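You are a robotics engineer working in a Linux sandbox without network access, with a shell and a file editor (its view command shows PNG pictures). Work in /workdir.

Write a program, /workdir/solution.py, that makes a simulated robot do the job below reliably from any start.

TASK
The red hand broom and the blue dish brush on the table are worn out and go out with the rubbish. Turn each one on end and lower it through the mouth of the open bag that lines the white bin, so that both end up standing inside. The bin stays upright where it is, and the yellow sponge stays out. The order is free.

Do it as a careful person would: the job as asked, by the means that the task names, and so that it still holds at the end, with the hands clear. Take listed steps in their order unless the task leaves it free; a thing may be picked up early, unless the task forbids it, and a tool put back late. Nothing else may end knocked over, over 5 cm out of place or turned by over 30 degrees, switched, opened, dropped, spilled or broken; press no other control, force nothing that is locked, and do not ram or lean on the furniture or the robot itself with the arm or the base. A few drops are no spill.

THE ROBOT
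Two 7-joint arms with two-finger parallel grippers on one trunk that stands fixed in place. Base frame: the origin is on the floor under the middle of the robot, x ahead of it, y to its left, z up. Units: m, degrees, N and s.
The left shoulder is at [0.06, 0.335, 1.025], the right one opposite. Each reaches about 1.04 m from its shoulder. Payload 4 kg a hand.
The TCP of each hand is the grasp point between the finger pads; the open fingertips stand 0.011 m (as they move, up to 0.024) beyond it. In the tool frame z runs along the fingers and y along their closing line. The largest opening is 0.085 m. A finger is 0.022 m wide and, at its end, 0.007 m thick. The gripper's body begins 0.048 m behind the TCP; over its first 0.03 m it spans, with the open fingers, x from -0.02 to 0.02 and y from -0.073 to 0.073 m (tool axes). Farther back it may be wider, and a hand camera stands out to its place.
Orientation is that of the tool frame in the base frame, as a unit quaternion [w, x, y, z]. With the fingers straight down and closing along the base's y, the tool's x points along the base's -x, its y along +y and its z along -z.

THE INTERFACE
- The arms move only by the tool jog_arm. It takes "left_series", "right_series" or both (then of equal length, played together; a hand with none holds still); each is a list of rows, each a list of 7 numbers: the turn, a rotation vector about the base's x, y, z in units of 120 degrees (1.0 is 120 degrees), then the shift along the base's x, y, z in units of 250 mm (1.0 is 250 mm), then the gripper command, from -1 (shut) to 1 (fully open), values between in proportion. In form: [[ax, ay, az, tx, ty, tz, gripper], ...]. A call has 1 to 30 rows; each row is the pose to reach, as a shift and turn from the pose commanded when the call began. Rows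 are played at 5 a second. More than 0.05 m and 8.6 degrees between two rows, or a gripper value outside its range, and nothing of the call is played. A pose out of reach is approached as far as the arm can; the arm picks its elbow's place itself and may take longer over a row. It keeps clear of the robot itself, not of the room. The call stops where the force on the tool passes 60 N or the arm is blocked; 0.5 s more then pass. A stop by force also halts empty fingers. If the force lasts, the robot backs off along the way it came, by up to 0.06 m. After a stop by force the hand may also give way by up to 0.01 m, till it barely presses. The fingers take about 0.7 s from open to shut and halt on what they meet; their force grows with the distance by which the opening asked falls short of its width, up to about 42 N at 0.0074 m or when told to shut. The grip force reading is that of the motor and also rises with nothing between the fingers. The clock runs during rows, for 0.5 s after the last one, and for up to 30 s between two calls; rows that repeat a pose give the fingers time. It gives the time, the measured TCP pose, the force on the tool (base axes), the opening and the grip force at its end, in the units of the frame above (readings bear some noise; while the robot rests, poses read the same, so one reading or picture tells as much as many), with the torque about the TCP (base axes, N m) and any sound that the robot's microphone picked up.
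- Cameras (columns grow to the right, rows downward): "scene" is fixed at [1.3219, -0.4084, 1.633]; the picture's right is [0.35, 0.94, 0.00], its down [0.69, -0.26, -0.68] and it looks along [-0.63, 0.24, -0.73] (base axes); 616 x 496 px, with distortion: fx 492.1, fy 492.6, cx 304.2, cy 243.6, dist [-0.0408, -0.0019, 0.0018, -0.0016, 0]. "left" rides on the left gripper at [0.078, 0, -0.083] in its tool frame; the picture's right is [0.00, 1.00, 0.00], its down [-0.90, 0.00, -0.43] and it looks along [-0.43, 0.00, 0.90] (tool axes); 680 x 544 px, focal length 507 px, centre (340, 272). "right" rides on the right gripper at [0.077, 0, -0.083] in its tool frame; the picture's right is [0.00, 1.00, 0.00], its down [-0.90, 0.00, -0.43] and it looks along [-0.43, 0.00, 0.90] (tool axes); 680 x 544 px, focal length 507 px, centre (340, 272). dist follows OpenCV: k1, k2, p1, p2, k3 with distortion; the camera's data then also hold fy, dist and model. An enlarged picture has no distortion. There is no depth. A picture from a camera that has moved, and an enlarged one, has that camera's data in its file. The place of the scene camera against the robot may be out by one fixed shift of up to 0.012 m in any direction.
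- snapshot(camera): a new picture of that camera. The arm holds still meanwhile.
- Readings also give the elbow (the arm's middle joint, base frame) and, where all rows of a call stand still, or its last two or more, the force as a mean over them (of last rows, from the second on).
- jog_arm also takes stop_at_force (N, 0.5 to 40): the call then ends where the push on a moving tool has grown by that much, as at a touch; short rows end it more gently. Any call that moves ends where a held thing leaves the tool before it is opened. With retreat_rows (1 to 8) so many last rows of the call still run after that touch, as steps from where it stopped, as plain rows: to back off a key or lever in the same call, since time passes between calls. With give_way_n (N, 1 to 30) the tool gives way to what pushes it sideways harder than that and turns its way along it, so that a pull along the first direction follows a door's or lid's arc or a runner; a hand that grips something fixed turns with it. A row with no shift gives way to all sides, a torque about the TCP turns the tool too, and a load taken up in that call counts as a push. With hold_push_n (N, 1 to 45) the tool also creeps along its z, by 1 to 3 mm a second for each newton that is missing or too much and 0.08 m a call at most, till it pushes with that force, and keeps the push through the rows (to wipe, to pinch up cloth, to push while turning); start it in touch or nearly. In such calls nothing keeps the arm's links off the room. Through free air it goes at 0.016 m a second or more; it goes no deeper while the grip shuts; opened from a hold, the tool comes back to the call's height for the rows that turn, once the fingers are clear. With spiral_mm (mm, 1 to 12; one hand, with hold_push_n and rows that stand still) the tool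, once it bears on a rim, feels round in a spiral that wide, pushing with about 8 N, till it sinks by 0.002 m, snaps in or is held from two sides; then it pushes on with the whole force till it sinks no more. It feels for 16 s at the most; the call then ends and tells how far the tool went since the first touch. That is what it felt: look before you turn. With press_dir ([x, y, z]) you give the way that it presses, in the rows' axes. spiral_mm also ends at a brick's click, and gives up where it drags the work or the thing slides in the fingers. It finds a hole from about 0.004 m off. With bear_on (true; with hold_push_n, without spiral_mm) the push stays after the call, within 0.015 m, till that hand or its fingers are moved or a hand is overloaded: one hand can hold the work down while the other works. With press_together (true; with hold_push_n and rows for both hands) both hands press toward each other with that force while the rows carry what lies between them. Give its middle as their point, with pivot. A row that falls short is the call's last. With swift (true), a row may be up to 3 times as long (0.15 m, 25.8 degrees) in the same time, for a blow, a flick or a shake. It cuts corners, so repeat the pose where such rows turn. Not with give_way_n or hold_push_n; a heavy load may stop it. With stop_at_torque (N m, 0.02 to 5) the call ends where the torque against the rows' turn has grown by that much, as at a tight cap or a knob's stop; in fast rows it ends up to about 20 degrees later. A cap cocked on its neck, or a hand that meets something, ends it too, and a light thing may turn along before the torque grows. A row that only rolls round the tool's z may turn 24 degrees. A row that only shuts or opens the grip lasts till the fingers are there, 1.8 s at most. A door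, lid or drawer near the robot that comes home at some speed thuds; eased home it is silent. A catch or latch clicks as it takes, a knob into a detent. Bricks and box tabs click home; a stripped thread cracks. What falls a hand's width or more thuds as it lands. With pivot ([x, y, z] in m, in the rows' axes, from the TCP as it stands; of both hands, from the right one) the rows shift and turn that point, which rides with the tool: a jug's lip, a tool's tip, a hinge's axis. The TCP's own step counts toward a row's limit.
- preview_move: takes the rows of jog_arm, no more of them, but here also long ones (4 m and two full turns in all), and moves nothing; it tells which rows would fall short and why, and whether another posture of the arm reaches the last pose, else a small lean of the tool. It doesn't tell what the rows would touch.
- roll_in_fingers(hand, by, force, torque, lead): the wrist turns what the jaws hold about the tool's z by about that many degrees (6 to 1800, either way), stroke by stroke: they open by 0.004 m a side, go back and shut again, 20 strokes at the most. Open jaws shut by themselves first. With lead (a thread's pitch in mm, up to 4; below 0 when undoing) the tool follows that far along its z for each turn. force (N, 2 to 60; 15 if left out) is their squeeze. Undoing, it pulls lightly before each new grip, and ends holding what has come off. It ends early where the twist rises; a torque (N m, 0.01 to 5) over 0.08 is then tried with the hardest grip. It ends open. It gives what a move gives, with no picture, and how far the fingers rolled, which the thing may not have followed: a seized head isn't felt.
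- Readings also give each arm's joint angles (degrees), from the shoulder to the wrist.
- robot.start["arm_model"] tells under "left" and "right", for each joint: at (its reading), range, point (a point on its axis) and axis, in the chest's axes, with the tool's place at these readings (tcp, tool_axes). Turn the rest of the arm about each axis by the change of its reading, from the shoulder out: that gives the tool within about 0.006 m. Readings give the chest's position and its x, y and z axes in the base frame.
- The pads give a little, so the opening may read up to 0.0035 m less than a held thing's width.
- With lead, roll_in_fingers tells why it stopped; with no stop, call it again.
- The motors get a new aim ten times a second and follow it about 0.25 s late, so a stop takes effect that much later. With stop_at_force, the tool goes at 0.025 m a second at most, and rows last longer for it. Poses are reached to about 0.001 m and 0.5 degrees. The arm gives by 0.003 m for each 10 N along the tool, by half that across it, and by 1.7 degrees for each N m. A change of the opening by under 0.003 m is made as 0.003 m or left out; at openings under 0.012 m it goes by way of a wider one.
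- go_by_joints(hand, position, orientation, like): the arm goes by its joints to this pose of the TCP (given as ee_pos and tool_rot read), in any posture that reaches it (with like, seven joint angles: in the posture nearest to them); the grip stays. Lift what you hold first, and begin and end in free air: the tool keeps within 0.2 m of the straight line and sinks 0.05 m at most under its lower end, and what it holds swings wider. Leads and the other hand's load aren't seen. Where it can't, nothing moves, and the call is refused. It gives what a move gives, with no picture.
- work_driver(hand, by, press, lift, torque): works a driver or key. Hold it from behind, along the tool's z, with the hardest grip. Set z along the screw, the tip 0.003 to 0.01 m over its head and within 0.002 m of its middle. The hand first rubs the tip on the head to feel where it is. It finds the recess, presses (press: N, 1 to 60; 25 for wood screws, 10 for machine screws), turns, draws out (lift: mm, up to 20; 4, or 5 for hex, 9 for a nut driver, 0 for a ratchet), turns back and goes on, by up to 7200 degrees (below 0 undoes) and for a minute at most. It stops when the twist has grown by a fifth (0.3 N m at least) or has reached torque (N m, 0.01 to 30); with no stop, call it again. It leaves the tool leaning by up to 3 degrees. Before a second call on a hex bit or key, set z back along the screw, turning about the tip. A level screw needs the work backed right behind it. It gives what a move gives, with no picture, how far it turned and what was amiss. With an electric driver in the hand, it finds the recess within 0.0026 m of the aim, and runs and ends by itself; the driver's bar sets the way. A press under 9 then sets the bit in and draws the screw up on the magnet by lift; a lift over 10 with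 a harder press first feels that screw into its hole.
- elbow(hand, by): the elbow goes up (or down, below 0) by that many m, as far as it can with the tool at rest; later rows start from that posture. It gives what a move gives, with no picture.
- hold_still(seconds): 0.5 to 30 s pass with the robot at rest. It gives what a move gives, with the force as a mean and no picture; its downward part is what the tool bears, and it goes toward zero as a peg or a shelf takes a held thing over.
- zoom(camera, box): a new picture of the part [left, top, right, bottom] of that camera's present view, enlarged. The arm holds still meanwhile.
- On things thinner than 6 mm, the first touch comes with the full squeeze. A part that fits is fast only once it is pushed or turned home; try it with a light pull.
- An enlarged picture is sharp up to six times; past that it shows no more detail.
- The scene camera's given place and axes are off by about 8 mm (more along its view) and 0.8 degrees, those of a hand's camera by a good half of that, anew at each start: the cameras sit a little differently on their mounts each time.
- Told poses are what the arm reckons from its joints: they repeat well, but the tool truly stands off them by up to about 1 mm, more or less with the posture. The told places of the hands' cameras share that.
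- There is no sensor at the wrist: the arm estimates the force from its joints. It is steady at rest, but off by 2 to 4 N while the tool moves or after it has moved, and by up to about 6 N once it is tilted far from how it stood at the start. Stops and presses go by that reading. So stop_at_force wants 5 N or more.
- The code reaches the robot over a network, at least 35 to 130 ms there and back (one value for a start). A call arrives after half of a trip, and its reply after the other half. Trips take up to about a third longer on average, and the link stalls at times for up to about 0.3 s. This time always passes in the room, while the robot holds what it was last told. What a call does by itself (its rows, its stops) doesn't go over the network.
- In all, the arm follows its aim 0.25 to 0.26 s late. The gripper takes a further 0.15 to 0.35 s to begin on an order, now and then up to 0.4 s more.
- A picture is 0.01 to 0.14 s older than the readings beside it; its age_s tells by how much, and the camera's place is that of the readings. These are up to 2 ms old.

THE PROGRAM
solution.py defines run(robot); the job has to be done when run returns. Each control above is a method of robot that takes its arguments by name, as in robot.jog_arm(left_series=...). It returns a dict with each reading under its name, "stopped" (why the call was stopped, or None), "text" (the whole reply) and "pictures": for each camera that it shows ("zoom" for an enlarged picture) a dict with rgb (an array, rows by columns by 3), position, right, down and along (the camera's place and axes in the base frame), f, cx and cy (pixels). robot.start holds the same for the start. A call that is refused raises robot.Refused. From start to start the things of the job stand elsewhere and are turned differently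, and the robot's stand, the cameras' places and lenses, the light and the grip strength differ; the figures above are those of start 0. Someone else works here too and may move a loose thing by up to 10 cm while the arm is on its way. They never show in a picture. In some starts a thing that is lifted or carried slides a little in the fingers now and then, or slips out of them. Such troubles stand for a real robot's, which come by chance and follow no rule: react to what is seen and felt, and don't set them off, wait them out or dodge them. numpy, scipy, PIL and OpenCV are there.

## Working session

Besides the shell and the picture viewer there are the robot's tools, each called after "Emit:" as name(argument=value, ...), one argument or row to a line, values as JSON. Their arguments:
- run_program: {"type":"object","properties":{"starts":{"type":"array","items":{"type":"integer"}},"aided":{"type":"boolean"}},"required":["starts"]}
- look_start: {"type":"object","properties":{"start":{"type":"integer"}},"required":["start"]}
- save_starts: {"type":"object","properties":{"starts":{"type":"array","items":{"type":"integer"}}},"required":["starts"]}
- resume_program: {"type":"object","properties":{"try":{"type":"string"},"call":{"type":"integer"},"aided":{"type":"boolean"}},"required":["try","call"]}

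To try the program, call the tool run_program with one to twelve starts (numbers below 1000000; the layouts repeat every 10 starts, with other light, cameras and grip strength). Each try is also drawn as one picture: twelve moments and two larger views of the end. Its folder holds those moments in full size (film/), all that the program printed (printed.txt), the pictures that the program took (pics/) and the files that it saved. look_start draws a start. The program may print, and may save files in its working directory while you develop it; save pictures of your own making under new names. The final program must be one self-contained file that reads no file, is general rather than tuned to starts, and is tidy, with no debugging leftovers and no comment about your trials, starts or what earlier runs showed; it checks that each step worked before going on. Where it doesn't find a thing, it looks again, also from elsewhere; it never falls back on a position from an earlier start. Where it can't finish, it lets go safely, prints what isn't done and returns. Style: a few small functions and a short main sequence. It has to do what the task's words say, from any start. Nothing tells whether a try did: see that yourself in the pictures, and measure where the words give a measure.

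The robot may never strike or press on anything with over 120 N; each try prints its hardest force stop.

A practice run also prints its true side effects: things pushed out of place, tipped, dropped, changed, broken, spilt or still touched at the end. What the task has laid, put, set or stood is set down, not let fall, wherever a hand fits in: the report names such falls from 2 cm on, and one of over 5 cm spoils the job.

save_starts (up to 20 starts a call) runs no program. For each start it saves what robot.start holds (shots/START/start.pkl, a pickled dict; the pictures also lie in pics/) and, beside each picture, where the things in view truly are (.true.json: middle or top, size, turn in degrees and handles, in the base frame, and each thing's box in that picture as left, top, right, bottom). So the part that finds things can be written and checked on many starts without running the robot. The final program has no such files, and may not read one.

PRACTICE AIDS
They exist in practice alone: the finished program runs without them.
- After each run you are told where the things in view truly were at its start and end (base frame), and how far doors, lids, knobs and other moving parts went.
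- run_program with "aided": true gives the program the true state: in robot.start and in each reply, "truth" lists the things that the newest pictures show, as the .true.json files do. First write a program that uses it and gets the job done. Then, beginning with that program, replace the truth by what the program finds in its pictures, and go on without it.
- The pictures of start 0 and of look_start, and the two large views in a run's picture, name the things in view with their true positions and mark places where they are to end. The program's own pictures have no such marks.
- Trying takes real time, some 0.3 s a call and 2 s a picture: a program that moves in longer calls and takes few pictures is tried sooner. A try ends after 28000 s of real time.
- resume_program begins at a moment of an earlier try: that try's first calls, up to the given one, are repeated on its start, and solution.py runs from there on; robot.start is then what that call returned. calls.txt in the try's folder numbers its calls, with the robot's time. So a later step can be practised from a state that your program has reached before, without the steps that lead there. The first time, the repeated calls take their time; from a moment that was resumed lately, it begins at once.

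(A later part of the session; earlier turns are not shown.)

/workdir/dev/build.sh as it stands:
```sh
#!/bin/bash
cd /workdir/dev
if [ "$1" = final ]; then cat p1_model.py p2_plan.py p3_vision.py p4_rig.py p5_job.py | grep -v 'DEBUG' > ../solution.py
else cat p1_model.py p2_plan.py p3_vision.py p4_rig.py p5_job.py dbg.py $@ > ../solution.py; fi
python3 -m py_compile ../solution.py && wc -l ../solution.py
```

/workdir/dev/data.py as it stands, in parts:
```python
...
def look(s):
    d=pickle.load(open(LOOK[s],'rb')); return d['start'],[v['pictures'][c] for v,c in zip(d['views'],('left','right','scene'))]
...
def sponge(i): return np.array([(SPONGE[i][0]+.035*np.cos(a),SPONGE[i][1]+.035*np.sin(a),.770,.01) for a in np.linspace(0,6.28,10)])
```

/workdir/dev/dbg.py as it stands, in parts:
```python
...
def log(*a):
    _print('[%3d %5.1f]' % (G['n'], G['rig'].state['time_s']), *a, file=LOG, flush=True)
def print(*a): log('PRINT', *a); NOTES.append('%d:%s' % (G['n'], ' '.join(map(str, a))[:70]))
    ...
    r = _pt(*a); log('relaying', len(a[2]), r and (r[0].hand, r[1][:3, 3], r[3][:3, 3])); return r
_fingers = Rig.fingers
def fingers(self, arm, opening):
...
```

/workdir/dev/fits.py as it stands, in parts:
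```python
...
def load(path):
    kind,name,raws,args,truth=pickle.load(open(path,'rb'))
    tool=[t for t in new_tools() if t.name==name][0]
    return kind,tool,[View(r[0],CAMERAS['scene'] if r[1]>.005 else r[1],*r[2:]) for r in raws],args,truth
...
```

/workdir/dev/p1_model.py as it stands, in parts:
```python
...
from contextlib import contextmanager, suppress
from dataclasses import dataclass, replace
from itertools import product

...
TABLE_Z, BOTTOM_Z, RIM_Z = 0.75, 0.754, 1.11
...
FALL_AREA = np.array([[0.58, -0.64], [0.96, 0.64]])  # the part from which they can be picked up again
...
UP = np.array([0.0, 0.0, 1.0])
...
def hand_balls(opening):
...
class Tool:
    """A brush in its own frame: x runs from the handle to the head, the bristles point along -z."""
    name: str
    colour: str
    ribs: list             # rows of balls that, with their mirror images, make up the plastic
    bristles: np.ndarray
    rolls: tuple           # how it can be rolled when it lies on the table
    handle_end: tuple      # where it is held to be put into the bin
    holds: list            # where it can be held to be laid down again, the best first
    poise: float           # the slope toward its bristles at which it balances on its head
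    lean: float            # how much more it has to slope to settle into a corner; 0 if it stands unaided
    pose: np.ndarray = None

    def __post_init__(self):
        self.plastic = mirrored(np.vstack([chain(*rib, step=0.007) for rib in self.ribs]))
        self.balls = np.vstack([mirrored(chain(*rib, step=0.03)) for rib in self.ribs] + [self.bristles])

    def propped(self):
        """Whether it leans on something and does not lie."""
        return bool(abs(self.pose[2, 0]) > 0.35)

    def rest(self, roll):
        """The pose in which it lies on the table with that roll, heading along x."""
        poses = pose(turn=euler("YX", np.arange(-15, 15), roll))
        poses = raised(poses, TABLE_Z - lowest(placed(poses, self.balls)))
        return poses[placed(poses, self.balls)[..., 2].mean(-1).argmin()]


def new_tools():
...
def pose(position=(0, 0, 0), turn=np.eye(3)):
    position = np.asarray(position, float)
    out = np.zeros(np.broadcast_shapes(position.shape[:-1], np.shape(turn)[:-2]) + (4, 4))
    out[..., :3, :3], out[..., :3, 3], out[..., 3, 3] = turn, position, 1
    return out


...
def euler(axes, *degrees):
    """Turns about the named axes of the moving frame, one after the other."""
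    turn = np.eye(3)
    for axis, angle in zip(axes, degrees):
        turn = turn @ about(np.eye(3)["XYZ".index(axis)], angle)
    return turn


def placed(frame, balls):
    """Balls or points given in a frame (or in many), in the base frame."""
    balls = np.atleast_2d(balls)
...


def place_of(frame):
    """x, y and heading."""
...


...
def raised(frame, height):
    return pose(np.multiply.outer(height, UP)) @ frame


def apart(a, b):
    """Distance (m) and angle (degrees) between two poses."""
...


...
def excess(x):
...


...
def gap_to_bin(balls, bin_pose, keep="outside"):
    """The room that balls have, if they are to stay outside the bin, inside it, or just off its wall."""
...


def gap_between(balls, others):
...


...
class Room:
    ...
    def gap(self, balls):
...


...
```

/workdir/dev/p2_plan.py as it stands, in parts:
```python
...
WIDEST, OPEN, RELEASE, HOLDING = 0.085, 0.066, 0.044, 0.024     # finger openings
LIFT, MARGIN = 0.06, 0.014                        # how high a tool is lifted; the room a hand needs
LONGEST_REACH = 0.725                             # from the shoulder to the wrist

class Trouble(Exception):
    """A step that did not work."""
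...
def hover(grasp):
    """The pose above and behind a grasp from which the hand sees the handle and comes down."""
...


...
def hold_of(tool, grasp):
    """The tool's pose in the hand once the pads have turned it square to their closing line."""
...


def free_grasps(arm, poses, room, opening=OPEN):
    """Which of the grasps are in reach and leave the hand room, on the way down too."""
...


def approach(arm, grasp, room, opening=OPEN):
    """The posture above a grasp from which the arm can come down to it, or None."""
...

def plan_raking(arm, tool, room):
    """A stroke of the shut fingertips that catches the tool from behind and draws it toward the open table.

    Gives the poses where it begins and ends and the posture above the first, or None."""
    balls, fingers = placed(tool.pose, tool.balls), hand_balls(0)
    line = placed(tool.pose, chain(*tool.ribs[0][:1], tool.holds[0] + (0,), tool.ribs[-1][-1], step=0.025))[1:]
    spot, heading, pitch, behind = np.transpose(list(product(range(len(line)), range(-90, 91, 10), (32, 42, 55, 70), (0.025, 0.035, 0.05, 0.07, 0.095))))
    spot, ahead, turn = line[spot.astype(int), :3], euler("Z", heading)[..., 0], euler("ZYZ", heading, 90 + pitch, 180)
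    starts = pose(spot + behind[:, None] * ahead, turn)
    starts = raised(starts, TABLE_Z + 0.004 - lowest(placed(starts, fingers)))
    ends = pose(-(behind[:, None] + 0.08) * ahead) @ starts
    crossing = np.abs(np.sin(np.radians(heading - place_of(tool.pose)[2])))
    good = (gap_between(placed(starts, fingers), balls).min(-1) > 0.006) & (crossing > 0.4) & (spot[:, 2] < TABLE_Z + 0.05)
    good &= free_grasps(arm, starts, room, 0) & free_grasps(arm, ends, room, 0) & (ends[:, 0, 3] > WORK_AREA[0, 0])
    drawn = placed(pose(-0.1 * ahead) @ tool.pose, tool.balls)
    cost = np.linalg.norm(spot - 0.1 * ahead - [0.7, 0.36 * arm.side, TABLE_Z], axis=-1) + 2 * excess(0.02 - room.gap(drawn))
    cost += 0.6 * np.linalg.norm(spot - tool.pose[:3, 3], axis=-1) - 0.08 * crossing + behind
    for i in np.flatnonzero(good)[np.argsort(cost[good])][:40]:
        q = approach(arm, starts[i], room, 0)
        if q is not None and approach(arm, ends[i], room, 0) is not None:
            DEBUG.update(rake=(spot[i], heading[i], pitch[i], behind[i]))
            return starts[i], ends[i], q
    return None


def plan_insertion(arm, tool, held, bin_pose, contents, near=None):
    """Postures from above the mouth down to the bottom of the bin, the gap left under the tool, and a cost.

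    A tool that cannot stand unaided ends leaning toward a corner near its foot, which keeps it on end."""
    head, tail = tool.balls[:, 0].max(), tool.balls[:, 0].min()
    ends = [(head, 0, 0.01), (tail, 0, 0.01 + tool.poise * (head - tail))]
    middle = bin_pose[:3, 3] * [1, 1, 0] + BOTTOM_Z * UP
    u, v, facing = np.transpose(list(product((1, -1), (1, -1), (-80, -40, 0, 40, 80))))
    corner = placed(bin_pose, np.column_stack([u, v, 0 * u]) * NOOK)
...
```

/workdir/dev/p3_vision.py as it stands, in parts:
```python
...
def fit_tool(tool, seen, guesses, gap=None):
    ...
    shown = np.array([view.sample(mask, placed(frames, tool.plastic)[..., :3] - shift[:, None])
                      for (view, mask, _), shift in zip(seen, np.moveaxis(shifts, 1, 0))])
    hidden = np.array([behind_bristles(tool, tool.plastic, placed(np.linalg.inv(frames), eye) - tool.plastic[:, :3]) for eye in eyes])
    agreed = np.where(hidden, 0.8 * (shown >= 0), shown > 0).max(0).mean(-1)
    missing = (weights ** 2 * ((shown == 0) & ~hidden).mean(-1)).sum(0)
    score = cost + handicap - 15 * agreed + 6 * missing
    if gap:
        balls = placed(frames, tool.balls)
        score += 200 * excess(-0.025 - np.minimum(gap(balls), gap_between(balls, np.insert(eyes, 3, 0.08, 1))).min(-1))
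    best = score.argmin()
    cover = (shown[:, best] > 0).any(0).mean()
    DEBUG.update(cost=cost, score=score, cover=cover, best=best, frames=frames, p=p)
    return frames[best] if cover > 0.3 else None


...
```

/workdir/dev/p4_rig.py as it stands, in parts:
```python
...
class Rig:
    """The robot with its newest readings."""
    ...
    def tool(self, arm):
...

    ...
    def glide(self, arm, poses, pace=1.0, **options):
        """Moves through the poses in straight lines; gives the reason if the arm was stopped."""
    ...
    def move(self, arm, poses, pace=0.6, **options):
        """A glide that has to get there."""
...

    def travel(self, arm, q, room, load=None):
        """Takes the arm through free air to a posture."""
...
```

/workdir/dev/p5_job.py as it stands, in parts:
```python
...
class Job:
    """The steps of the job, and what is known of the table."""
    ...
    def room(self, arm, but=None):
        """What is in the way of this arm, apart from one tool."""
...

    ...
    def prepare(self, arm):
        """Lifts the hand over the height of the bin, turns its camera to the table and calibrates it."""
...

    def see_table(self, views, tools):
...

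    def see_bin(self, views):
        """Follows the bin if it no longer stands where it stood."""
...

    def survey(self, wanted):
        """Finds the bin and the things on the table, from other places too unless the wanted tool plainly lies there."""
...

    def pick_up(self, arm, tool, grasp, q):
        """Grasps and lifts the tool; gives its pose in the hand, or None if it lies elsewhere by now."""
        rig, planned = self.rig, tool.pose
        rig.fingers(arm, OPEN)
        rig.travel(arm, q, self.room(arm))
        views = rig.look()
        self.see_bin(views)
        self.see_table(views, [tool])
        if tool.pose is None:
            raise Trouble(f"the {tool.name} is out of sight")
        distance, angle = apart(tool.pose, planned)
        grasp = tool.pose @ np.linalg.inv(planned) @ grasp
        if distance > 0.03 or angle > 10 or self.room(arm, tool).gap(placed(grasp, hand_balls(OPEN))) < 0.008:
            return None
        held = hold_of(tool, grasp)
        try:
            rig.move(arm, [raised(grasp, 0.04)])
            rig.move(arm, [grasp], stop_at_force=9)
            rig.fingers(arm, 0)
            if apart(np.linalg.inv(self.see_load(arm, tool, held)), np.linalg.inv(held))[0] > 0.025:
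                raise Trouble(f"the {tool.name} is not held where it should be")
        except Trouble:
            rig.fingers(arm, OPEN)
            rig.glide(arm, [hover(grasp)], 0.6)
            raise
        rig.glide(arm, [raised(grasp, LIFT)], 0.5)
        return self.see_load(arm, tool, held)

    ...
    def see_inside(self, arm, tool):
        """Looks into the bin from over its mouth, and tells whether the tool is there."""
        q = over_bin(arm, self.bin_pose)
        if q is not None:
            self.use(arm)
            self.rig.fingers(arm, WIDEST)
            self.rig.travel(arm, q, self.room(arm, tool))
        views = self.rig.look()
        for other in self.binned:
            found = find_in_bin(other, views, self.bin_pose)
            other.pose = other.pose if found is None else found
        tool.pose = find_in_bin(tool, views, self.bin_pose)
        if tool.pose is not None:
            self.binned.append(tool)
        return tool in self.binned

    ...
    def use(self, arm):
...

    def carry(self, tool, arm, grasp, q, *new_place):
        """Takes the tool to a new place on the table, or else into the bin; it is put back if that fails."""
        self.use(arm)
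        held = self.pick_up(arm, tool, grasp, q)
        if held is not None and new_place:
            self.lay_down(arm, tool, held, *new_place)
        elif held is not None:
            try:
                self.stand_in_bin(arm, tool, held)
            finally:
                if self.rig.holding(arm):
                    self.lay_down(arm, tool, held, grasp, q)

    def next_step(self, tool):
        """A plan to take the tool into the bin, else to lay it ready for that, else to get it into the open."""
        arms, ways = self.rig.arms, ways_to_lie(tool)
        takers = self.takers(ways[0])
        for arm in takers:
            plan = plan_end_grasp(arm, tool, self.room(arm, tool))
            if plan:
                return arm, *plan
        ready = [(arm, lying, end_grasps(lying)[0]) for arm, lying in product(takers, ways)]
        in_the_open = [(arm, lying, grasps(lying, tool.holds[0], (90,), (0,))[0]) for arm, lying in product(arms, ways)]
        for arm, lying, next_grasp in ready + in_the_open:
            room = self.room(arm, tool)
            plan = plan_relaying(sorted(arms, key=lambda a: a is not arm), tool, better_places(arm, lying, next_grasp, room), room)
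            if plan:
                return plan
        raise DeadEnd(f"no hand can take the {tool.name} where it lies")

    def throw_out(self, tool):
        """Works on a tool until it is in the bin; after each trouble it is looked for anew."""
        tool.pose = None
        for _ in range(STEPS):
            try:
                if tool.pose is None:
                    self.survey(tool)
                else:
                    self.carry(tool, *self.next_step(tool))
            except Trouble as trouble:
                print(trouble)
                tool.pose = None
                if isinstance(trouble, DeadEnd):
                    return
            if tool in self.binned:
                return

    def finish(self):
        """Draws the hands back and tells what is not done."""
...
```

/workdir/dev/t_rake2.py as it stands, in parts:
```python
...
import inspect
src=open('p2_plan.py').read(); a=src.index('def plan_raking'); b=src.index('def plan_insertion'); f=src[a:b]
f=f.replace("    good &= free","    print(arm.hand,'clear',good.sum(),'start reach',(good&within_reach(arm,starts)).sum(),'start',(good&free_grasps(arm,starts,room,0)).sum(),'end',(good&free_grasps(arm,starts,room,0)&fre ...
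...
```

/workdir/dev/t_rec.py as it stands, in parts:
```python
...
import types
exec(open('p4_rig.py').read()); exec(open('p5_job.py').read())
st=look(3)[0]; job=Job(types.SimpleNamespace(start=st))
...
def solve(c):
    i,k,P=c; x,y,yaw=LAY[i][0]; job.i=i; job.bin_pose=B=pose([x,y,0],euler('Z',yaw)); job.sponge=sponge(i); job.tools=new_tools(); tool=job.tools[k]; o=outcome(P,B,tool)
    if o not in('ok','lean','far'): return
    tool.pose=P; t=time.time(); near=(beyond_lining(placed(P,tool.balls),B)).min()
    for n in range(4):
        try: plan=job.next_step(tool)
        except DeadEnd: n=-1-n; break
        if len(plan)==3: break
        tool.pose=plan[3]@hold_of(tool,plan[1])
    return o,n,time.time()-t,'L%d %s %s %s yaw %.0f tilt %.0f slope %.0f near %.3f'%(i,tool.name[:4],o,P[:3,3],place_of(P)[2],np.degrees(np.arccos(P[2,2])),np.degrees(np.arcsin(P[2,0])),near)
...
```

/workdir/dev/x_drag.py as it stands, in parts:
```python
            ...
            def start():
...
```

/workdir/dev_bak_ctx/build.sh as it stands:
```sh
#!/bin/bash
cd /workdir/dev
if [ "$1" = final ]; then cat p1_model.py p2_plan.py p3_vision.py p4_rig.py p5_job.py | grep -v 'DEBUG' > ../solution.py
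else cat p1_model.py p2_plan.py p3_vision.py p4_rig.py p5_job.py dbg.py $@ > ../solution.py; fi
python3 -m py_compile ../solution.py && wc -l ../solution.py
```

```bash
cd /workdir/dev; export OMP_NUM_THREADS=1 OPENBLAS_NUM_THREADS=1
python3 - <<'E'
s=open('p2_plan.py').read()
a=s.index('def plan_raking'); b=s.index('def plan_insertion')
s=s[:a]+'''def touches(tool):
    """Hand poses in which the shut fingertips just rest on the tool, near the table."""
    balls, fingers = placed(tool.pose, tool.balls), hand_balls(0)
    spots = placed(tool.pose, tool.holds + [tool.bristles[:, :3].mean(0)])
    spot, heading, pitch = np.transpose(list(product(range(len(spots)), range(-90, 91, 10), (30, 40, 50, 62, 75))))
    turn = euler("ZYZ", heading, 90 + pitch, 180)
    poses = pose(spots[spot] - turn @ fingers[1, :3], turn)
    for _ in range(10):
        gaps = gap_between(placed(poses, fingers), balls)
        poses = raised(poses, excess(-gaps.min(-1)))
    return poses[(gaps[:, 1] < 0.003) & (gaps.min(-1) > -0.001) & (poses[:, 2, 3] < TABLE_Z + 0.1)]


def plan_dragging(arm, tool, room):
    """A way to draw the tool toward the open table under the fingertips: the touch, the posture above it and the shift; or None."""
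    poses = touches(tool)
    poses = poses[free_grasps(arm, poses, room, 0)]
    index, heading = np.divmod(np.arange(18 * len(poses)), 18)
    shifts = pose(DRAG * euler("Z", 20 * heading)[..., 0])
    poses, ends, drawn = poses[index], shifts @ poses[index], placed(shifts @ tool.pose, tool.balls)
    good = free_grasps(arm, ends, room, 0) & (drawn[..., 0].min(-1) > FALL_AREA[0, 0]) & (gap_to_bin(drawn, room.bin_pose).min(-1) > 0)
    cost = np.linalg.norm(drawn[..., :2].mean(-2) - [0.7, 0.36 * arm.side], axis=-1) + 3 * excess(0.02 - room.gap(drawn))
    cost += 0.3 * np.linalg.norm(poses[:, :2, 3] - tool.pose[:2, 3], axis=-1) + 0.03 * poses[:, 2, 2]
    for i in np.flatnonzero(good)[np.argsort(cost[good])][:60]:
        q = approach(arm, poses[i], room, 0)
        if q is not None and approach(arm, ends[i], room, 0) is not None:
            return poses[i], q, shifts[i]
    return None


'''+s[b:]
s=s.replace('''LIFT, MARGIN = 0.06, 0.014                        # how high a tool is lifted; the room a hand needs
''','''LIFT, DRAG = 0.06, 0.11                           # how high a tool is lifted; how far it is dragged
MARGIN = 0.014                                    # the room a hand needs
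''')
open('p2_plan.py','w').write(s)

s=open('p5_job.py').read()
a=s.index('    def pick_up'); b=s.index('        held = hold_of(tool, grasp)')
s=s[:a]+'''    def come_near(self, arm, tool, grasp, q, opening=OPEN):
        """Goes above a planned grasp and looks again; gives the grasp as the tool lies now, or None if it lies elsewhere."""
        planned = tool.pose
        self.use(arm)
        self.rig.fingers(arm, OPEN)
        self.rig.travel(arm, q, self.room(arm))
        views = self.rig.look()
        self.see_bin(views)
        self.see_table(views, [tool])
        if tool.pose is None:
            raise Trouble(f"the {tool.name} is out of sight")
        distance, angle = apart(tool.pose, planned)
        grasp = tool.pose @ np.linalg.inv(planned) @ grasp
        room_left = self.room(arm, tool).gap(placed(grasp, hand_balls(opening)))
        return grasp if distance < 0.03 and angle < 10 and room_left > 0.008 else None

    def drag(self, tool, arm, touch, q, shift):
        """Presses lightly on the tool with the shut fingertips and draws it over the table."""
        rig, touch = self.rig, self.come_near(arm, tool, touch, q, 0)
        if touch is not None:
            rig.fingers(arm, 0)
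            rig.move(arm, [raised(touch, 0.03)])
            rig.glide(arm, [raised(touch, -0.015)], stop_at_force=5)
            rig.glide(arm, [shift @ rig.tool(arm)], 0.3, hold_push_n=7, press_dir=[0, 0, -1])
            rig.glide(arm, [hover(shift @ touch)], 0.6)
            tool.pose = None

    def pick_up(self, arm, tool, grasp, q):
        """Grasps and lifts the tool; gives its pose in the hand, or None if it lies elsewhere by now."""
        rig, grasp = self.rig, self.come_near(arm, tool, grasp, q)
        if grasp is None:
            return None
'''+s[b:]
s=s.replace('''        except Trouble:
            rig.fingers(arm, OPEN)
            rig.glide(arm, [hover(grasp)], 0.6)''','''        except Trouble:
            tool.misses.append(tool.pose)
            rig.fingers(arm, OPEN)
            rig.glide(arm, [hover(grasp)], 0.6)''')
s=s.replace('''        self.use(arm)
        held = self.pick_up''','''        held = self.pick_up''')
s=s.replace('''        """A plan to take the tool into the bin, else to lay it ready for that, else to get it into the open."""''','''        """The step that takes the tool into the bin, else lays it ready for that, else gets it into the open."""''')
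s=s.replace("                return arm, *plan\n","                return partial(self.carry, tool, arm, *plan)\n")
s=s.replace('''                return plan
        raise DeadEnd''','''                return partial(self.carry, tool, *plan)
        for arm in sorted(arms, key=lambda a: a.side * (self.bin_pose[1, 3] - tool.pose[1, 3])):
            plan = plan_dragging(arm, tool, self.room(arm, tool))
            if plan:
                return partial(self.drag, tool, arm, *plan)
        raise DeadEnd''')
s=s.replace("self.carry(tool, *self.next_step(tool))","self.next_step(tool)()")
open('p5_job.py','w').write(s)

s=open('p1_model.py').read()
s=s.replace("from dataclasses import dataclass, replace\n","from dataclasses import dataclass, field, replace\nfrom functools import partial\n")
s=s.replace("    pose: np.ndarray = None\n","    pose: np.ndarray = None\n    misses: list = field(default_factory=list)   # poses in which the fingers did not find it\n")
open('p1_model.py','w').write(s)

s=open('p3_vision.py').read()
s=s.replace('''np.insert(eyes, 3, 0.08, 1))).min(-1))
''','''np.insert(eyes, 3, 0.08, 1))).min(-1))
        score += sum(4 * (np.abs(balls - placed(miss, tool.balls)).max((1, 2)) < 0.012) for miss in tool.misses)
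''')
open('p3_vision.py','w').write(s)

s=open('t_rec.py').read()
s=s.replace("        if len(plan)==3: break\n        tool.pose=plan[3]@hold_of(tool,plan[1])","        drag=plan.func.__name__=='drag'; plan=plan.args[1:]\n        if drag: tool.pose=plan[3]@tool.pose; continue\n        if len(plan)==3: break\n        tool.pose=plan[3]@hold_of(tool,plan[1])")
open('t_rec.py','w').write(s)
E
cat > t_rake.py <<'E'
from t_rec import *
def push(tool,P,start,shift):
    d=shift[:3,3]; L=np.linalg.norm(d); d=d/L; loc=np.linalg.inv(P)@start@[-.008,0,.02,1]
    for s in np.arange(0,L,.002):
        c=placed(P,(.02,0,0))[0]; r=((P@loc)[:3]-c)[:2]; rho=.1
        t=np.array([-r[1],r[0]]); Fv=np.linalg.solve(np.eye(2)+np.outer(t,t)/rho**2,.002*d[:2]); w=t@Fv/rho**2
        P=pose(c+[*Fv,0],euler('Z',np.degrees(w)))@pose(-c)@P
    return P
def solve2(c):
    i,k,P=c; P0=P; x,y,yaw=LAY[i][0]; job.i=i; job.bin_pose=B=pose([x,y,0],euler('Z',yaw)); job.sponge=sponge(i); job.tools=new_tools(); tool=job.tools[k]
    tool.pose=P; hist=[]; t=time.time()
    if gap_between(placed(P,tool.balls),job.sponge).min()<0: return 'sponge',''
    for n in range(5):
        try: plan=job.next_step(tool)
        except DeadEnd: hist.append('dead'); break
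        if plan.func.__name__=='carry': hist.append('grasp'); break
        _,arm,S,q,sh=plan.args; x0=(np.linalg.inv(tool.pose)@S@[-.008,0,.02,1])[0]
        tool.pose=push(tool,tool.pose,S,sh); hist.append('%s x%.2f p%.0f d%s ->%s %.0f sp %.0f bin %.0f'%(arm.hand[0],x0,np.degrees(np.arcsin(-S[2,2])),sh[:2,3].round(2),tool.pose[:2,3].round(2),place_of(tool.pose)[2],1000*gap_between(placed(tool.pose,tool.balls),job.sponge).min(),1000*gap_to_bin(placed(tool.pose,tool.balls),B).min()))
    return (hist[-1] if hist[-1] in('grasp','dead') else 'loop')+str(len(hist)-1),'L%d %s %s %.0f: '%(i,tool.name[:4],P0[:2,3],place_of(P0)[2])+' | '.join(hist)+' t%.0f'%(time.time()-t)
if __name__=='__main__':
    D=pickle.load(open('/tmp/dead.pkl','rb'))+[(5,0,pose([.975,-.186,0],euler('Z',173))@new_tools()[0].rest(150))]; R=Pool(2).map(solve2,D,2)
    O=[r[0] for r in R]; print({o:O.count(o) for o in sorted(set(O))})
    if len(sys.argv)>1: print('\n'.join(r[1][:230] for r in sorted(R) if r[1] and r[0]!='grasp0'))
E
python3 t_rake.py v
```

```text
{'dead0': 9, 'grasp0': 9, 'grasp1': 30, 'grasp2': 8, 'sponge': 18}
L0 dish [ 1.026 -0.244] -2: dead t1
L0 dish [ 1.068 -0.316] 104: dead t1
L0 dish [ 1.3   -0.033] -41: dead t1
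L9 dish [ 1.002 -0.064] 151: dead t1
L9 dish [ 1.002 -0.076] -176: dead t1
L9 dish [ 1.036 -0.102] -179: dead t1
L9 dish [ 1.039 -0.184] -165: dead t1
L9 dish [ 1.059 -0.204] -180: dead t1
L9 dish [ 1.201 -0.169] -179: dead t1
L0 dish [ 0.8   -0.611] 87: r x-0.04 p62 d[-0.05  0.1 ] ->[ 0.76 -0.52] 70 sp 102 bin 21 | grasp t1
L0 dish [ 0.802 -0.471] -48: r x0.01 p50 d[-0.1   0.04] ->[ 0.7  -0.43] -47 sp 162 bin 22 | grasp t2
L0 dish [ 0.856 -0.633] 82: r x-0.04 p30 d[-0.05  0.1 ] ->[ 0.81 -0.54] 62 sp 67 bin 69 | grasp t1
L0 dish [ 0.901 -0.639] 112: r x0.02 p50 d[-0.05  0.1 ] ->[ 0.85 -0.54] 111 sp 94 bin 51 | grasp t2
L0 dish [ 0.986 -0.612] 134: r x0.02 p40 d[-0.08  0.07] ->[ 0.9  -0.54] 134 sp 88 bin 76 | grasp t2
L0 dish [ 1.009 -0.611] 127: r x0.10 p50 d[-0.1   0.04] ->[ 0.92 -0.56] 142 sp 101 bin 103 | grasp t2
L0 hand [ 0.773 -0.023] 56: l x0.03 p62 d[-0.02  0.11] ->[0.76 0.08] 59 sp 354 bin 107 | grasp t1
L0 hand [0.919 0.002] 129: l x0.03 p50 d[-0.05  0.1 ] ->[0.86 0.1 ] 124 sp 267 bin 148 | grasp t1
L0 hand [1.016 0.156] -154: l x0.03 p40 d[-0.08  0.07] ->[0.93 0.23] -154 sp 453 bin 282 | grasp t1
L1 dish [ 0.898 -0.281] 116: r x0.02 p62 d[-0.08 -0.07] ->[ 0.81 -0.35] 115 sp 123 bin 121 | grasp t2
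L1 dish [ 1.02  -0.189] -148: r x0.01 p40 d[-0.1  -0.04] ->[ 0.92 -0.23] -143 sp 42 bin 101 | grasp t2
L3 hand [0.797 0.28 ] 2: l x0.03 p50 d[-0.05  0.1 ] ->[0.74 0.37] 10 sp 678 bin 116 | grasp t1
L3 hand [0.843 0.27 ] -173: l x0.02 p40 d[-0.08  0.07] ->[0.76 0.34] -175 sp 641 bin 83 | grasp t2
L3 hand [0.868 0.467] -101: l x0.03 p62 d[-0.1  -0.04] ->[0.76 0.43] -101 sp 616 bin 60 | grasp t2
L3 hand [0.873 0.446] -104: l x0.03 p62 d[-0.1  -0.04] ->[0.77 0.41] -104 sp 596 bin 39 | grasp t2
L3 hand [0.898 0.455] -103: l x0.03 p62 d[-0.1  -0.04] ->[0.79 0.42] -102 sp 596 bin 48 | grasp t2
L3 hand [0.922 0.276] -171: l x0.02 p50 d[-0.1   0.04] ->[0.82 0.31] -172 sp 611 bin 51 | grasp t1
L4 hand [ 0.948 -0.09 ] 171: r x0.03 p40 d[-0.08 -0.07] ->[ 0.87 -0.15] -177 sp 12 bin 38 | grasp t2
L4 hand [0.828 0.145] -22: l x0.03 p62 d[-0.05  0.1 ] ->[0.77 0.24] -22 sp 371 bin 113 | grasp t1
L4 hand [0.965 0.002] 100: l x0.03 p30 d[-0.05  0.1 ] ->[0.91 0.1 ] 98 sp 155 bin 126 | grasp t2
L4 hand [0.981 0.119] -164: l x0.03 p40 d[-0.08  0.07] ->[0.9  0.19] -163 sp 330 bin 73 | grasp t2
L4 hand [0.988 0.085] 126: l x0.03 p40 d[-0.08  0.07] ->[0.9  0.15] 123 sp 232 bin 177 | grasp t2
L4 hand [0.997 0.078] 90: l x0.03 p30 d[-0.08  0.07] ->[0.92 0.15] 101 sp 233 bin 180 | grasp t2
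L4 hand [1.017 0.095] 171: l x0.03 p30 d[-0.08  0.07] ->[0.93 0.17] 176 sp 335 bin 106 | grasp t2
L6 dish [ 0.817 -0.186] -33: r x0.01 p62 d[-0.08 -0.07] ->[ 0.73 -0.26] -27 sp 42 bin 115 | grasp t1
L8 dish [ 0.9   -0.263] 128: r x0.02 p62 d[-0.08 -0.07] ->[ 0.82 -0.33] 126 sp 134 bin 182 | grasp t2
L9 dish [ 0.815 -0.101] 77: r x-0.09 p40 d[ 0.02 -0.11] ->[ 0.82 -0.21] 88 sp 24 bin 12 | grasp t2
L9 dish [ 0.863 -0.039] -100: l x-0.04 p40 d[-0.02  0.11] ->[0.85 0.07] -91 sp 257 bin 45 | grasp t2
L9 dish [ 0.941 -0.293] 123: r x0.02 p50 d[-0.1  -0.04] ->[ 0.84 -0.33] 122 sp -9 bin 67 | grasp t2
L9 dish [ 0.984 -0.119] 174: r x0.02 p40 d[-0.08 -0.07] ->[ 0.9  -0.19] 173 sp 107 bin 20 | grasp t3
L0 dish [ 0.984 -0.621] 73: r x0.10 p30 d[-0.08  0.07] ->[ 0.94 -0.55] 97 sp 43 bin 116 | r x-0.04 p50 d[-0.1   0.04] ->[ 0.85 -0.51] 71 sp 26 bin 61 | grasp t2
L0 dish [ 1.116 -0.571] 154: r x0.10 p30 d[-0.1   0.04] ->[ 1.01 -0.53] 158 sp 71 bin 139 | r x0.02 p40 d[-0.1   0.04] ->[ 0.91 -0.49] 159 sp 87 bin 50 | grasp t3
L3 hand [0.886 0.18 ] 88: l x0.10 p50 d[-0.02  0.11] ->[0.88 0.29] 94 sp 449 bin 41 | l x0.03 p62 d[-0.05  0.1 ] ->[0.82 0.38] 98 sp 552 bin 37 | grasp t3
L4 hand [1.033 0.114] 171: l x0.03 p30 d[-0.08  0.07] ->[0.95 0.19] 176 sp 354 bin 127 | l x0.03 p50 d[-0.08  0.07] ->[0.87 0.26] -179 sp 423 bin 115 | grasp t2
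L4 hand [1.043 0.075] -178: l x0.10 p40 d[-0.08  0.07] ->[0.95 0.12] 170 sp 296 bin 110 | l x0.03 p50 d[-0.08  0.07] ->[0.87 0.2 ] 175 sp 362 bin 76 | grasp t3
L4 hand [1.056 0.12 ] 174: l x0.10 p40 d[-0.08  0.07] ->[0.97 0.16] 158 sp 337 bin 162 | l x0.03 p50 d[-0.08  0.07] ->[0.88 0.23] 152 sp 354 bin 170 | grasp t3
L4 hand [1.099 0.121] -176: l x0.10 p40 d[-0.08  0.07] ->[1.01 0.17] 171 sp 348 bin 178 | l x0.03 p40 d[-0.08  0.07] ->[0.93 0.24] 176 sp 408 bin 145 | grasp t3
L9 dish [ 0.923 -0.035] -120: l x-0.04 p30 d[-0.02  0.11] ->[0.91 0.07] -104 sp 257 bin 88 | l x0.01 p50 d[-0.05  0.1 ] ->[0.86 0.16] -101 sp 355 bin 87 | grasp t3
```

```bash
cd /workdir/dev; export OMP_NUM_THREADS=1 OPENBLAS_NUM_THREADS=1
python3 - <<'E'
s=open('dbg.py').read()
s=s.replace("_fingers = Rig.fingers","""_pd = plan_dragging
def plan_dragging(arm, *a):
    r = _pd(arm, *a); log('dragging', arm.hand, r and (r[0][:3, 3], r[0][:3, 2], r[2][:2, 3])); return r
_fingers = Rig.fingers""")
open('dbg.py','w').write(s)
E
cat > x_drag.py <<'E'

def run(robot):
    G['aided']=True; G['verbose']=True
    for t in robot.start.get('truth', []):
        if 'centre' in t: TRUTH[t['name']] = dict(t, at=0)
    job=Job(robot); rig=job.rig; fingers=hand_balls(0)
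    for arm in rig.arms: job.prepare(arm)
    for k,x,heading,pitch,goal in ((0,.097,0,32,(1.0,-.53)),(0,-.08,0,32,(.985,-.40)),(1,.1,-20,35,(.99,.27)),(1,-.02,-30,45,(.90,.20))):
        tool=job.tools[k]; arm=rig.arms[1-k]; job.survey(tool)
        try:
            b=placed(tool.pose,tool.balls); near=b[np.abs(tool.balls[:,0]-x)<.02]; top=near[near[:,2]+near[:,3]>(near[:,2]+near[:,3]).max()-.004].mean(0)
            turn=euler('ZYZ',heading,90+pitch,180); S=pose(top[:3]+(top[3]+.0035)*UP-turn@[-.008,0,.02],turn)
            q=approach(arm,S,job.room(arm,tool),0)
            if q is None: _print('no approach',k,x); continue
            job.drag(tool,arm,S,q,pose([*(goal-top[:2]),0]))
        except Trouble as e: _print('trouble',e)
    log('=========== job')
    for tool in job.tools: job.throw_out(tool)
    job.finish(); _print(' | '.join(NOTES))
E
./build.sh x_drag.py
```

```text
1242 ../solution.py
```

Emit:
run_program(
  starts=[1],
  aided=true,
)

```text
start 1: the program ran to its end; ended at 608 s after 319 calls; force stops 0; side effects: none; picture: runs/043_start1/film.png
truly, at the start (base frame, m): hand brush middle [0.715, 0.399, 0.789], turned 18.0 degrees; dish brush middle [0.772, -0.419, 0.77], turned -2.0 degrees
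truly, at the end (base frame, m): hand brush middle [0.851, 0.022, 0.894], turned 48.0 degrees; rubbish bin top [0.825, 0.0, 0.754], turned 90.0 degrees; dish brush middle [0.867, -0.019, 0.867], turned -159.0 degrees
```

```bash
cd /workdir; grep -v " bin \|insertion" runs/043_start1/log.txt | cut -c1-210
```

```text
[ 15  29.0] 1 table dish brush [ 0.778 -0.416  0.77 ] yaw   -2 tilt   0 lean 90 cost 3 cov 1.00 marg 4.6 | err [6 3 0] true yaw -2 tilt 0
[ 15  29.0] 2 table hand broom [0.719 0.402 0.789] yaw   18 tilt   0 lean 90 cost 2 cov 1.00 marg 5.9 | err [4 3 0] true yaw 18 tilt 0
[ 22  44.2] 3 table dish brush [ 0.774 -0.419  0.771] yaw   -2 tilt   1 lean 90 cost 5 cov 0.86 marg 16.0 | err [2 0 1] true yaw -2 tilt 0
[ 25  50.8] stopped: jog_arm stopped in row 2 (right hand): the force on the tool changed by as much as was asked; the  [([0.8588, -0.422, 0.8034], [1.8, -1.8, 3.1])]
[ 35  69.6] 4 table dish brush [ 0.895 -0.526  0.77 ] yaw   -3 tilt   0 lean 90 cost 2 cov 1.00 marg 4.1 | err [7 3 0] true yaw -3 tilt 4
[ 35  69.6] 5 table hand broom [0.718 0.402 0.789] yaw   18 tilt   0 lean 90 cost 5 cov 1.00 marg 8.3 | err [3 3 0] true yaw 18 tilt 0
[ 42  84.6] 6 table dish brush [ 0.89  -0.528  0.771] yaw   -3 tilt   0 lean 90 cost 2 cov 1.00 marg 16.9 | err [2 1 1] true yaw -3 tilt 4
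[ 45  91.2] stopped: jog_arm stopped in row 2 (right hand): the force on the tool changed by as much as was asked; the  [([0.8027, -0.5242, 0.7904], [1.2, -1.5, 1.0])]
[ 54 107.9] 7 table dish brush [ 1.051 -0.417  0.77 ] yaw  -14 tilt   0 lean 90 cost 2 cov 1.00 marg 4.5 | err [6 4 0] true yaw -15 tilt 4
[ 54 107.9] 8 table hand broom [0.719 0.402 0.789] yaw   18 tilt   0 lean 90 cost 5 cov 1.00 marg 5.4 | err [4 3 0] true yaw 18 tilt 0
[ 61 124.8] 9 table hand broom [0.717 0.4   0.789] yaw   18 tilt   0 lean 90 cost 5 cov 0.45 marg 7.2 | err [2 1 0] true yaw 18 tilt 0
[ 64 131.1] stopped: jog_arm stopped in row 2 (left hand): the force on the tool changed by as much as was asked; the c [([0.8092, 0.4372, 0.8337], [-1.0, -1.0, -0.9])]
[ 73 149.2] 10 table dish brush [ 1.052 -0.418  0.77 ] yaw  -14 tilt   0 lean 90 cost 2 cov 1.00 marg 7.5 | err [7 3 0] true yaw -15 tilt 4
[ 73 149.2] 11 table hand broom [0.745 0.376 0.768] yaw   28 tilt  90 lean 90 cost 12 cov 1.00 marg 1.4 | err [5 8 0] true yaw 28 tilt 90
[ 80 163.5] 12 table dish brush [ 1.051 -0.419  0.77 ] yaw  -14 tilt   0 lean 90 cost 5 cov 1.00 marg 10.0 | err [6 2 0] true yaw -15 tilt 4
[ 80 163.5] 13 table hand broom [0.745 0.376 0.768] yaw   28 tilt  90 lean 90 cost 29 cov 1.00 marg 2.0 | err [5 8 0] true yaw 28 tilt 90
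[ 89 192.6] 14 table hand broom [0.743 0.372 0.768] yaw   28 tilt  89 lean 90 cost 4 cov 0.85 marg 9.0 | err [3 4 0] true yaw 28 tilt 90
[ 92 199.0] stopped: jog_arm stopped in row 2 (left hand): the force on the tool changed by as much as was asked; the c [([0.7306, 0.3576, 0.8104], [0.5, 0.1, -0.5])]
[ 94 205.0] =========== job
[101 217.2] 15 table dish brush [ 1.05  -0.418  0.77 ] yaw  -14 tilt   0 lean 90 cost 3 cov 1.00 marg 4.2 | err [5 3 0] true yaw -15 tilt 4
[101 217.2] 16 table hand broom [0.899 0.221 0.768] yaw   30 tilt  90 lean 90 cost 6 cov 0.99 marg 2.5 | err [3 7 0] true yaw 29 tilt 90
[101 217.2] relaying 188 ('right', array([ 1.009, -0.408,  0.78 ]), array([ 0.707, -0.41 ,  0.78 ]))
[107 231.7] 17 table dish brush [ 1.049 -0.423  0.77 ] yaw  -14 tilt   0 lean 90 cost 5 cov 1.00 marg 10.8 | err [ 4 -2  0] true yaw -15 tilt 4
[113 238.3] 18 hand alpha 32 tcp [-43.  -0.   9.] -> alpha 32 tcp [-41.  -1.  10.] w [(0.0235, 26.4)] [ 1.048 -0.423  0.77 ] yaw  -14 tilt   0 lean 90 cost 5 cov 0.89 marg 8.7 | err [ 3 -4  0] true yaw -16 tilt
[117 240.0] 19 hand alpha 32 tcp [-43.  -0.   9.] -> alpha 32 tcp [-42.  -1.  10.] w [(0.0235, 26.9)] [ 1.048 -0.422  0.829] yaw  -15 tilt   1 lean 90 cost 6 cov 0.92 marg 9.1 | err [ 3 -3  0] true yaw -16 tilt
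[123 252.0] 20 hand alpha 32 tcp [-42.  -1.  10.] -> alpha 34 tcp [-40.  -1.  12.] w [(0.0235, 26.9)] [ 0.687 -0.417  0.86 ] yaw   -1 tilt   2 lean 89 cost 6 cov 0.97 marg 9.0 | err [ 1 -2  0] true yaw -2 tilt 
[130 259.0] 21 table dish brush [ 0.744 -0.409  0.773] yaw   -2 tilt   2 lean 89 cost 2 cov 1.00 marg 12.9 | err [-2 -1  3] true yaw -2 tilt 0
[137 271.5] 22 table dish brush [ 0.743 -0.409  0.77 ] yaw   -2 tilt   1 lean 90 cost 3 cov 1.00 marg 11.6 | err [-3 -1  0] true yaw -2 tilt 0
[143 277.6] 23 hand alpha -43 tcp [-97.   0.   3.] -> alpha -42 tcp [-98.   0.   4.] w [(0.0248, 26.4)] [ 0.743 -0.409  0.769] yaw   -2 tilt   1 lean 89 cost 8 cov 1.00 marg 12.7 | err [-3 -1 -1] true yaw -2 ti
[147 279.2] 24 hand alpha -43 tcp [-97.   0.   3.] -> alpha -43 tcp [-97.   0.   3.] w [(0.0248, 26.7)] [ 0.742 -0.409  0.83 ] yaw   -2 tilt   1 lean 90 cost 7 cov 1.00 marg 7.4 | err [-4 -1  6] true yaw -2 til
[153 295.6] 25 hand alpha -43 tcp [-97.   0.   3.] -> alpha -37 tcp [-98.   0.   4.] w [(0.0248, 27.0)] [ 0.787 -0.01   1.271] yaw   24 tilt 107 lean 18 cost 17 cov 0.90 marg 6.9 | err [1 0 5] true yaw 26 tilt 
[158 317.3] stopped: jog_arm stopped in row 3 (right hand): the force on the tool changed by as much as was asked; the  [([0.8534, -0.0278, 0.9792], [0.0, -2.3, 0.3])]
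[160 317.3] release at [ 0.853 -0.028  0.979] F [0.0, -2.3, 0.3] {'dish': ([0.84, -0.024, 0.879], 171.0, 82, [[0.857, -0.022, 0.942]])}
[163 318.9] released {'dish': ([0.85, -0.04, 0.875], 152.0, 96, [[0.859, -0.039, 0.94]])}
[171 332.1] 26 inbin dish brush [ 0.872 -0.024  0.869] yaw -156 tilt  95 lean 13 cost 7 cov 0.91 marg 2.7 | err [5 3 1] true yaw -167 tilt 106
[176 338.7] 27 table hand broom [0.899 0.222 0.768] yaw   30 tilt  90 lean 90 cost 10 cov 0.99 marg 2.1 | err [3 8 0] true yaw 29 tilt 90
[183 351.1] 28 table hand broom [0.899 0.22  0.768] yaw   29 tilt  90 lean 90 cost 29 cov 1.00 marg 3.2 | err [3 6 0] true yaw 29 tilt 90
[183 351.1] relaying 145 None
[183 351.1] relaying 97 None
[183 351.1] relaying 96 None
[183 351.1] relaying 78 None
[183 351.1] dragging left (array([0.924, 0.229, 0.807]), array([ 0.643,  0.   , -0.766]), array([-0.084,  0.071]))
[192 376.5] 29 table hand broom [0.897 0.218 0.768] yaw   30 tilt  89 lean 90 cost 5 cov 0.77 marg 6.1 | err [1 4 0] true yaw 29 tilt 90
[195 382.8] stopped: jog_arm stopped in row 2 (left hand): the force on the tool changed by as much as was asked; the c [([0.922, 0.2267, 0.811], [-1.2, -0.5, -1.2])]
[204 397.4] 30 table hand broom [0.897 0.222 0.768] yaw   30 tilt  90 lean 90 cost 7 cov 0.99 marg 2.2 | err [3 7 0] true yaw 29 tilt 90
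[211 409.6] 31 table hand broom [0.897 0.221 0.768] yaw   29 tilt  90 lean 90 cost 25 cov 1.00 marg 3.4 | err [3 6 0] true yaw 29 tilt 90
[211 409.6] relaying 191 None
[211 409.6] relaying 137 None
[211 409.6] relaying 121 None
[211 409.6] relaying 105 None
[211 409.6] dragging left (array([0.923, 0.23 , 0.807]), array([ 0.643,  0.   , -0.766]), array([-0.084,  0.071]))
[220 433.4] 32 table hand broom [0.895 0.218 0.768] yaw   29 tilt  90 lean 90 cost 6 cov 0.76 marg 5.7 | err [1 3 0] true yaw 29 tilt 90
[223 439.5] stopped: jog_arm stopped in row 2 (left hand): the force on the tool changed by as much as was asked; the c [([0.9211, 0.2267, 0.8112], [0.0, -0.2, -1.1])]
[232 454.4] 33 table hand broom [0.852 0.256 0.768] yaw   25 tilt  90 lean 90 cost 2 cov 1.00 marg 2.5 | err [2 6 0] true yaw 25 tilt 90
[239 467.0] 34 table hand broom [0.854 0.257 0.768] yaw   25 tilt  90 lean 90 cost 23 cov 1.00 marg 3.1 | err [4 7 0] true yaw 25 tilt 90
[239 467.0] relaying 144 ('left', array([0.822, 0.217, 0.784]), array([0.742, 0.237, 0.784]))
[247 488.9] 35 table hand broom [0.855 0.256 0.768] yaw   25 tilt  89 lean 90 cost 7 cov 1.00 marg 7.2 | err [5 6 0] true yaw 25 tilt 90
[253 496.5] 36 hand alpha -75 tcp [-46.  16.  22.] -> alpha -74 tcp [-46.  15.  26.] w [(0.0221, 26.5)] [0.857 0.254 0.766] yaw   23 tilt  77 lean 89 cost 6 cov 0.81 marg 2.5 | err [2 7 0] true yaw 22 tilt 77
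[257 498.9] 37 hand alpha -75 tcp [-46.  16.  22.] -> alpha -73 tcp [-46.  17.  22.] w [(0.0221, 26.9)] [0.856 0.253 0.822] yaw   22 tilt  89 lean 88 cost 6 cov 0.84 marg 3.2 | err [2 7 2] true yaw 21 tilt 77
[262 507.2] 38 hand alpha -73 tcp [-46.  17.  22.] -> alpha -72 tcp [-47.  17.  25.] w [(0.0221, 27.1)] [0.761 0.275 0.88 ] yaw   12 tilt  77 lean 88 cost 4 cov 0.44 marg 0.6 | err [ 4  5 -4] true yaw 11 tilt 7
[269 515.2] 39 table hand broom [0.777 0.256 0.768] yaw   12 tilt  89 lean 90 cost 5 cov 0.94 marg 4.4 | err [-2  2  0] true yaw 11 tilt 90
[275 525.0] 40 table hand broom [0.78  0.258 0.768] yaw   12 tilt  89 lean 90 cost 8 cov 1.00 marg 6.0 | err [1 4 0] true yaw 11 tilt 90
[281 531.7] 41 hand alpha -43 tcp [-106.    6.   27.] -> alpha -42 tcp [-106.    7.   27.] w [(0.0221, 27.1)] [0.78  0.256 0.764] yaw   11 tilt  89 lean 88 cost 6 cov 0.95 marg 2.1 | err [-1  8 -4] true yaw 8 t
[285 533.4] 42 hand alpha -43 tcp [-106.    6.   27.] -> alpha -30 tcp [-105.    2.   27.] w [(0.0221, 27.2)] [0.777 0.253 0.808] yaw   10 tilt  88 lean 77 cost 6 cov 0.60 marg 2.2 | err [-4  5  4] true yaw 8 t
[291 549.0] 43 hand alpha -30 tcp [-105.    2.   27.] -> alpha -19 tcp [-107.    2.   27.] w [(0.0221, 27.1)] [0.753 0.003 1.292] yaw  -20 tilt  79 lean 33 cost 11 cov 1.00 marg 4.3 | err [-4  1 -1] true yaw -2
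[298 561.8] 44 hand alpha -19 tcp [-107.    2.   27.] -> alpha -17 tcp [-107.    1.   27.] w [(0.0221, 26.5)] [0.73  0.019 1.279] yaw  -17 tilt  86 lean 29 cost 9 cov 1.00 marg 5.5 | err [ 0 -2  0] true yaw -18
[303 583.8] stopped: jog_arm stopped in row 4 (left hand): the force on the tool changed by as much as was asked; the c [([0.8247, 0.0421, 1.0049], [-1.4, -0.8, -2.4])]
[305 583.8] release at [0.825 0.042 1.005] F [-1.4, -0.8, -2.4] {'hand': ([0.831, 0.031, 0.894], 10.0, 79, [[0.828, 0.044, 0.981]]), 'dish': ([0.867, -0.02, 0.867], -159.0, 110, [[0.886, -0.016, 0.93]])}
[308 586.2] released {'hand': ([0.851, 0.022, 0.894], 48.0, 82, [[0.859, 0.031, 0.981]]), 'dish': ([0.867, -0.02, 0.867], -159.0, 110, [[0.886, -0.016, 0.93]])}
[317 601.1] 45 inbin dish brush [ 0.877 -0.02   0.879] yaw    1 tilt  98 lean  9 cost 8 cov 0.69 marg 0.2 | err [10 -1 12] true yaw -159 tilt 110
[317 601.1] 46 inbin hand broom [0.851 0.025 0.897] yaw   48 tilt  82 lean  8 cost 6 cov 0.80 marg 3.5 | err [0 3 3] true yaw 48 tilt 82
```

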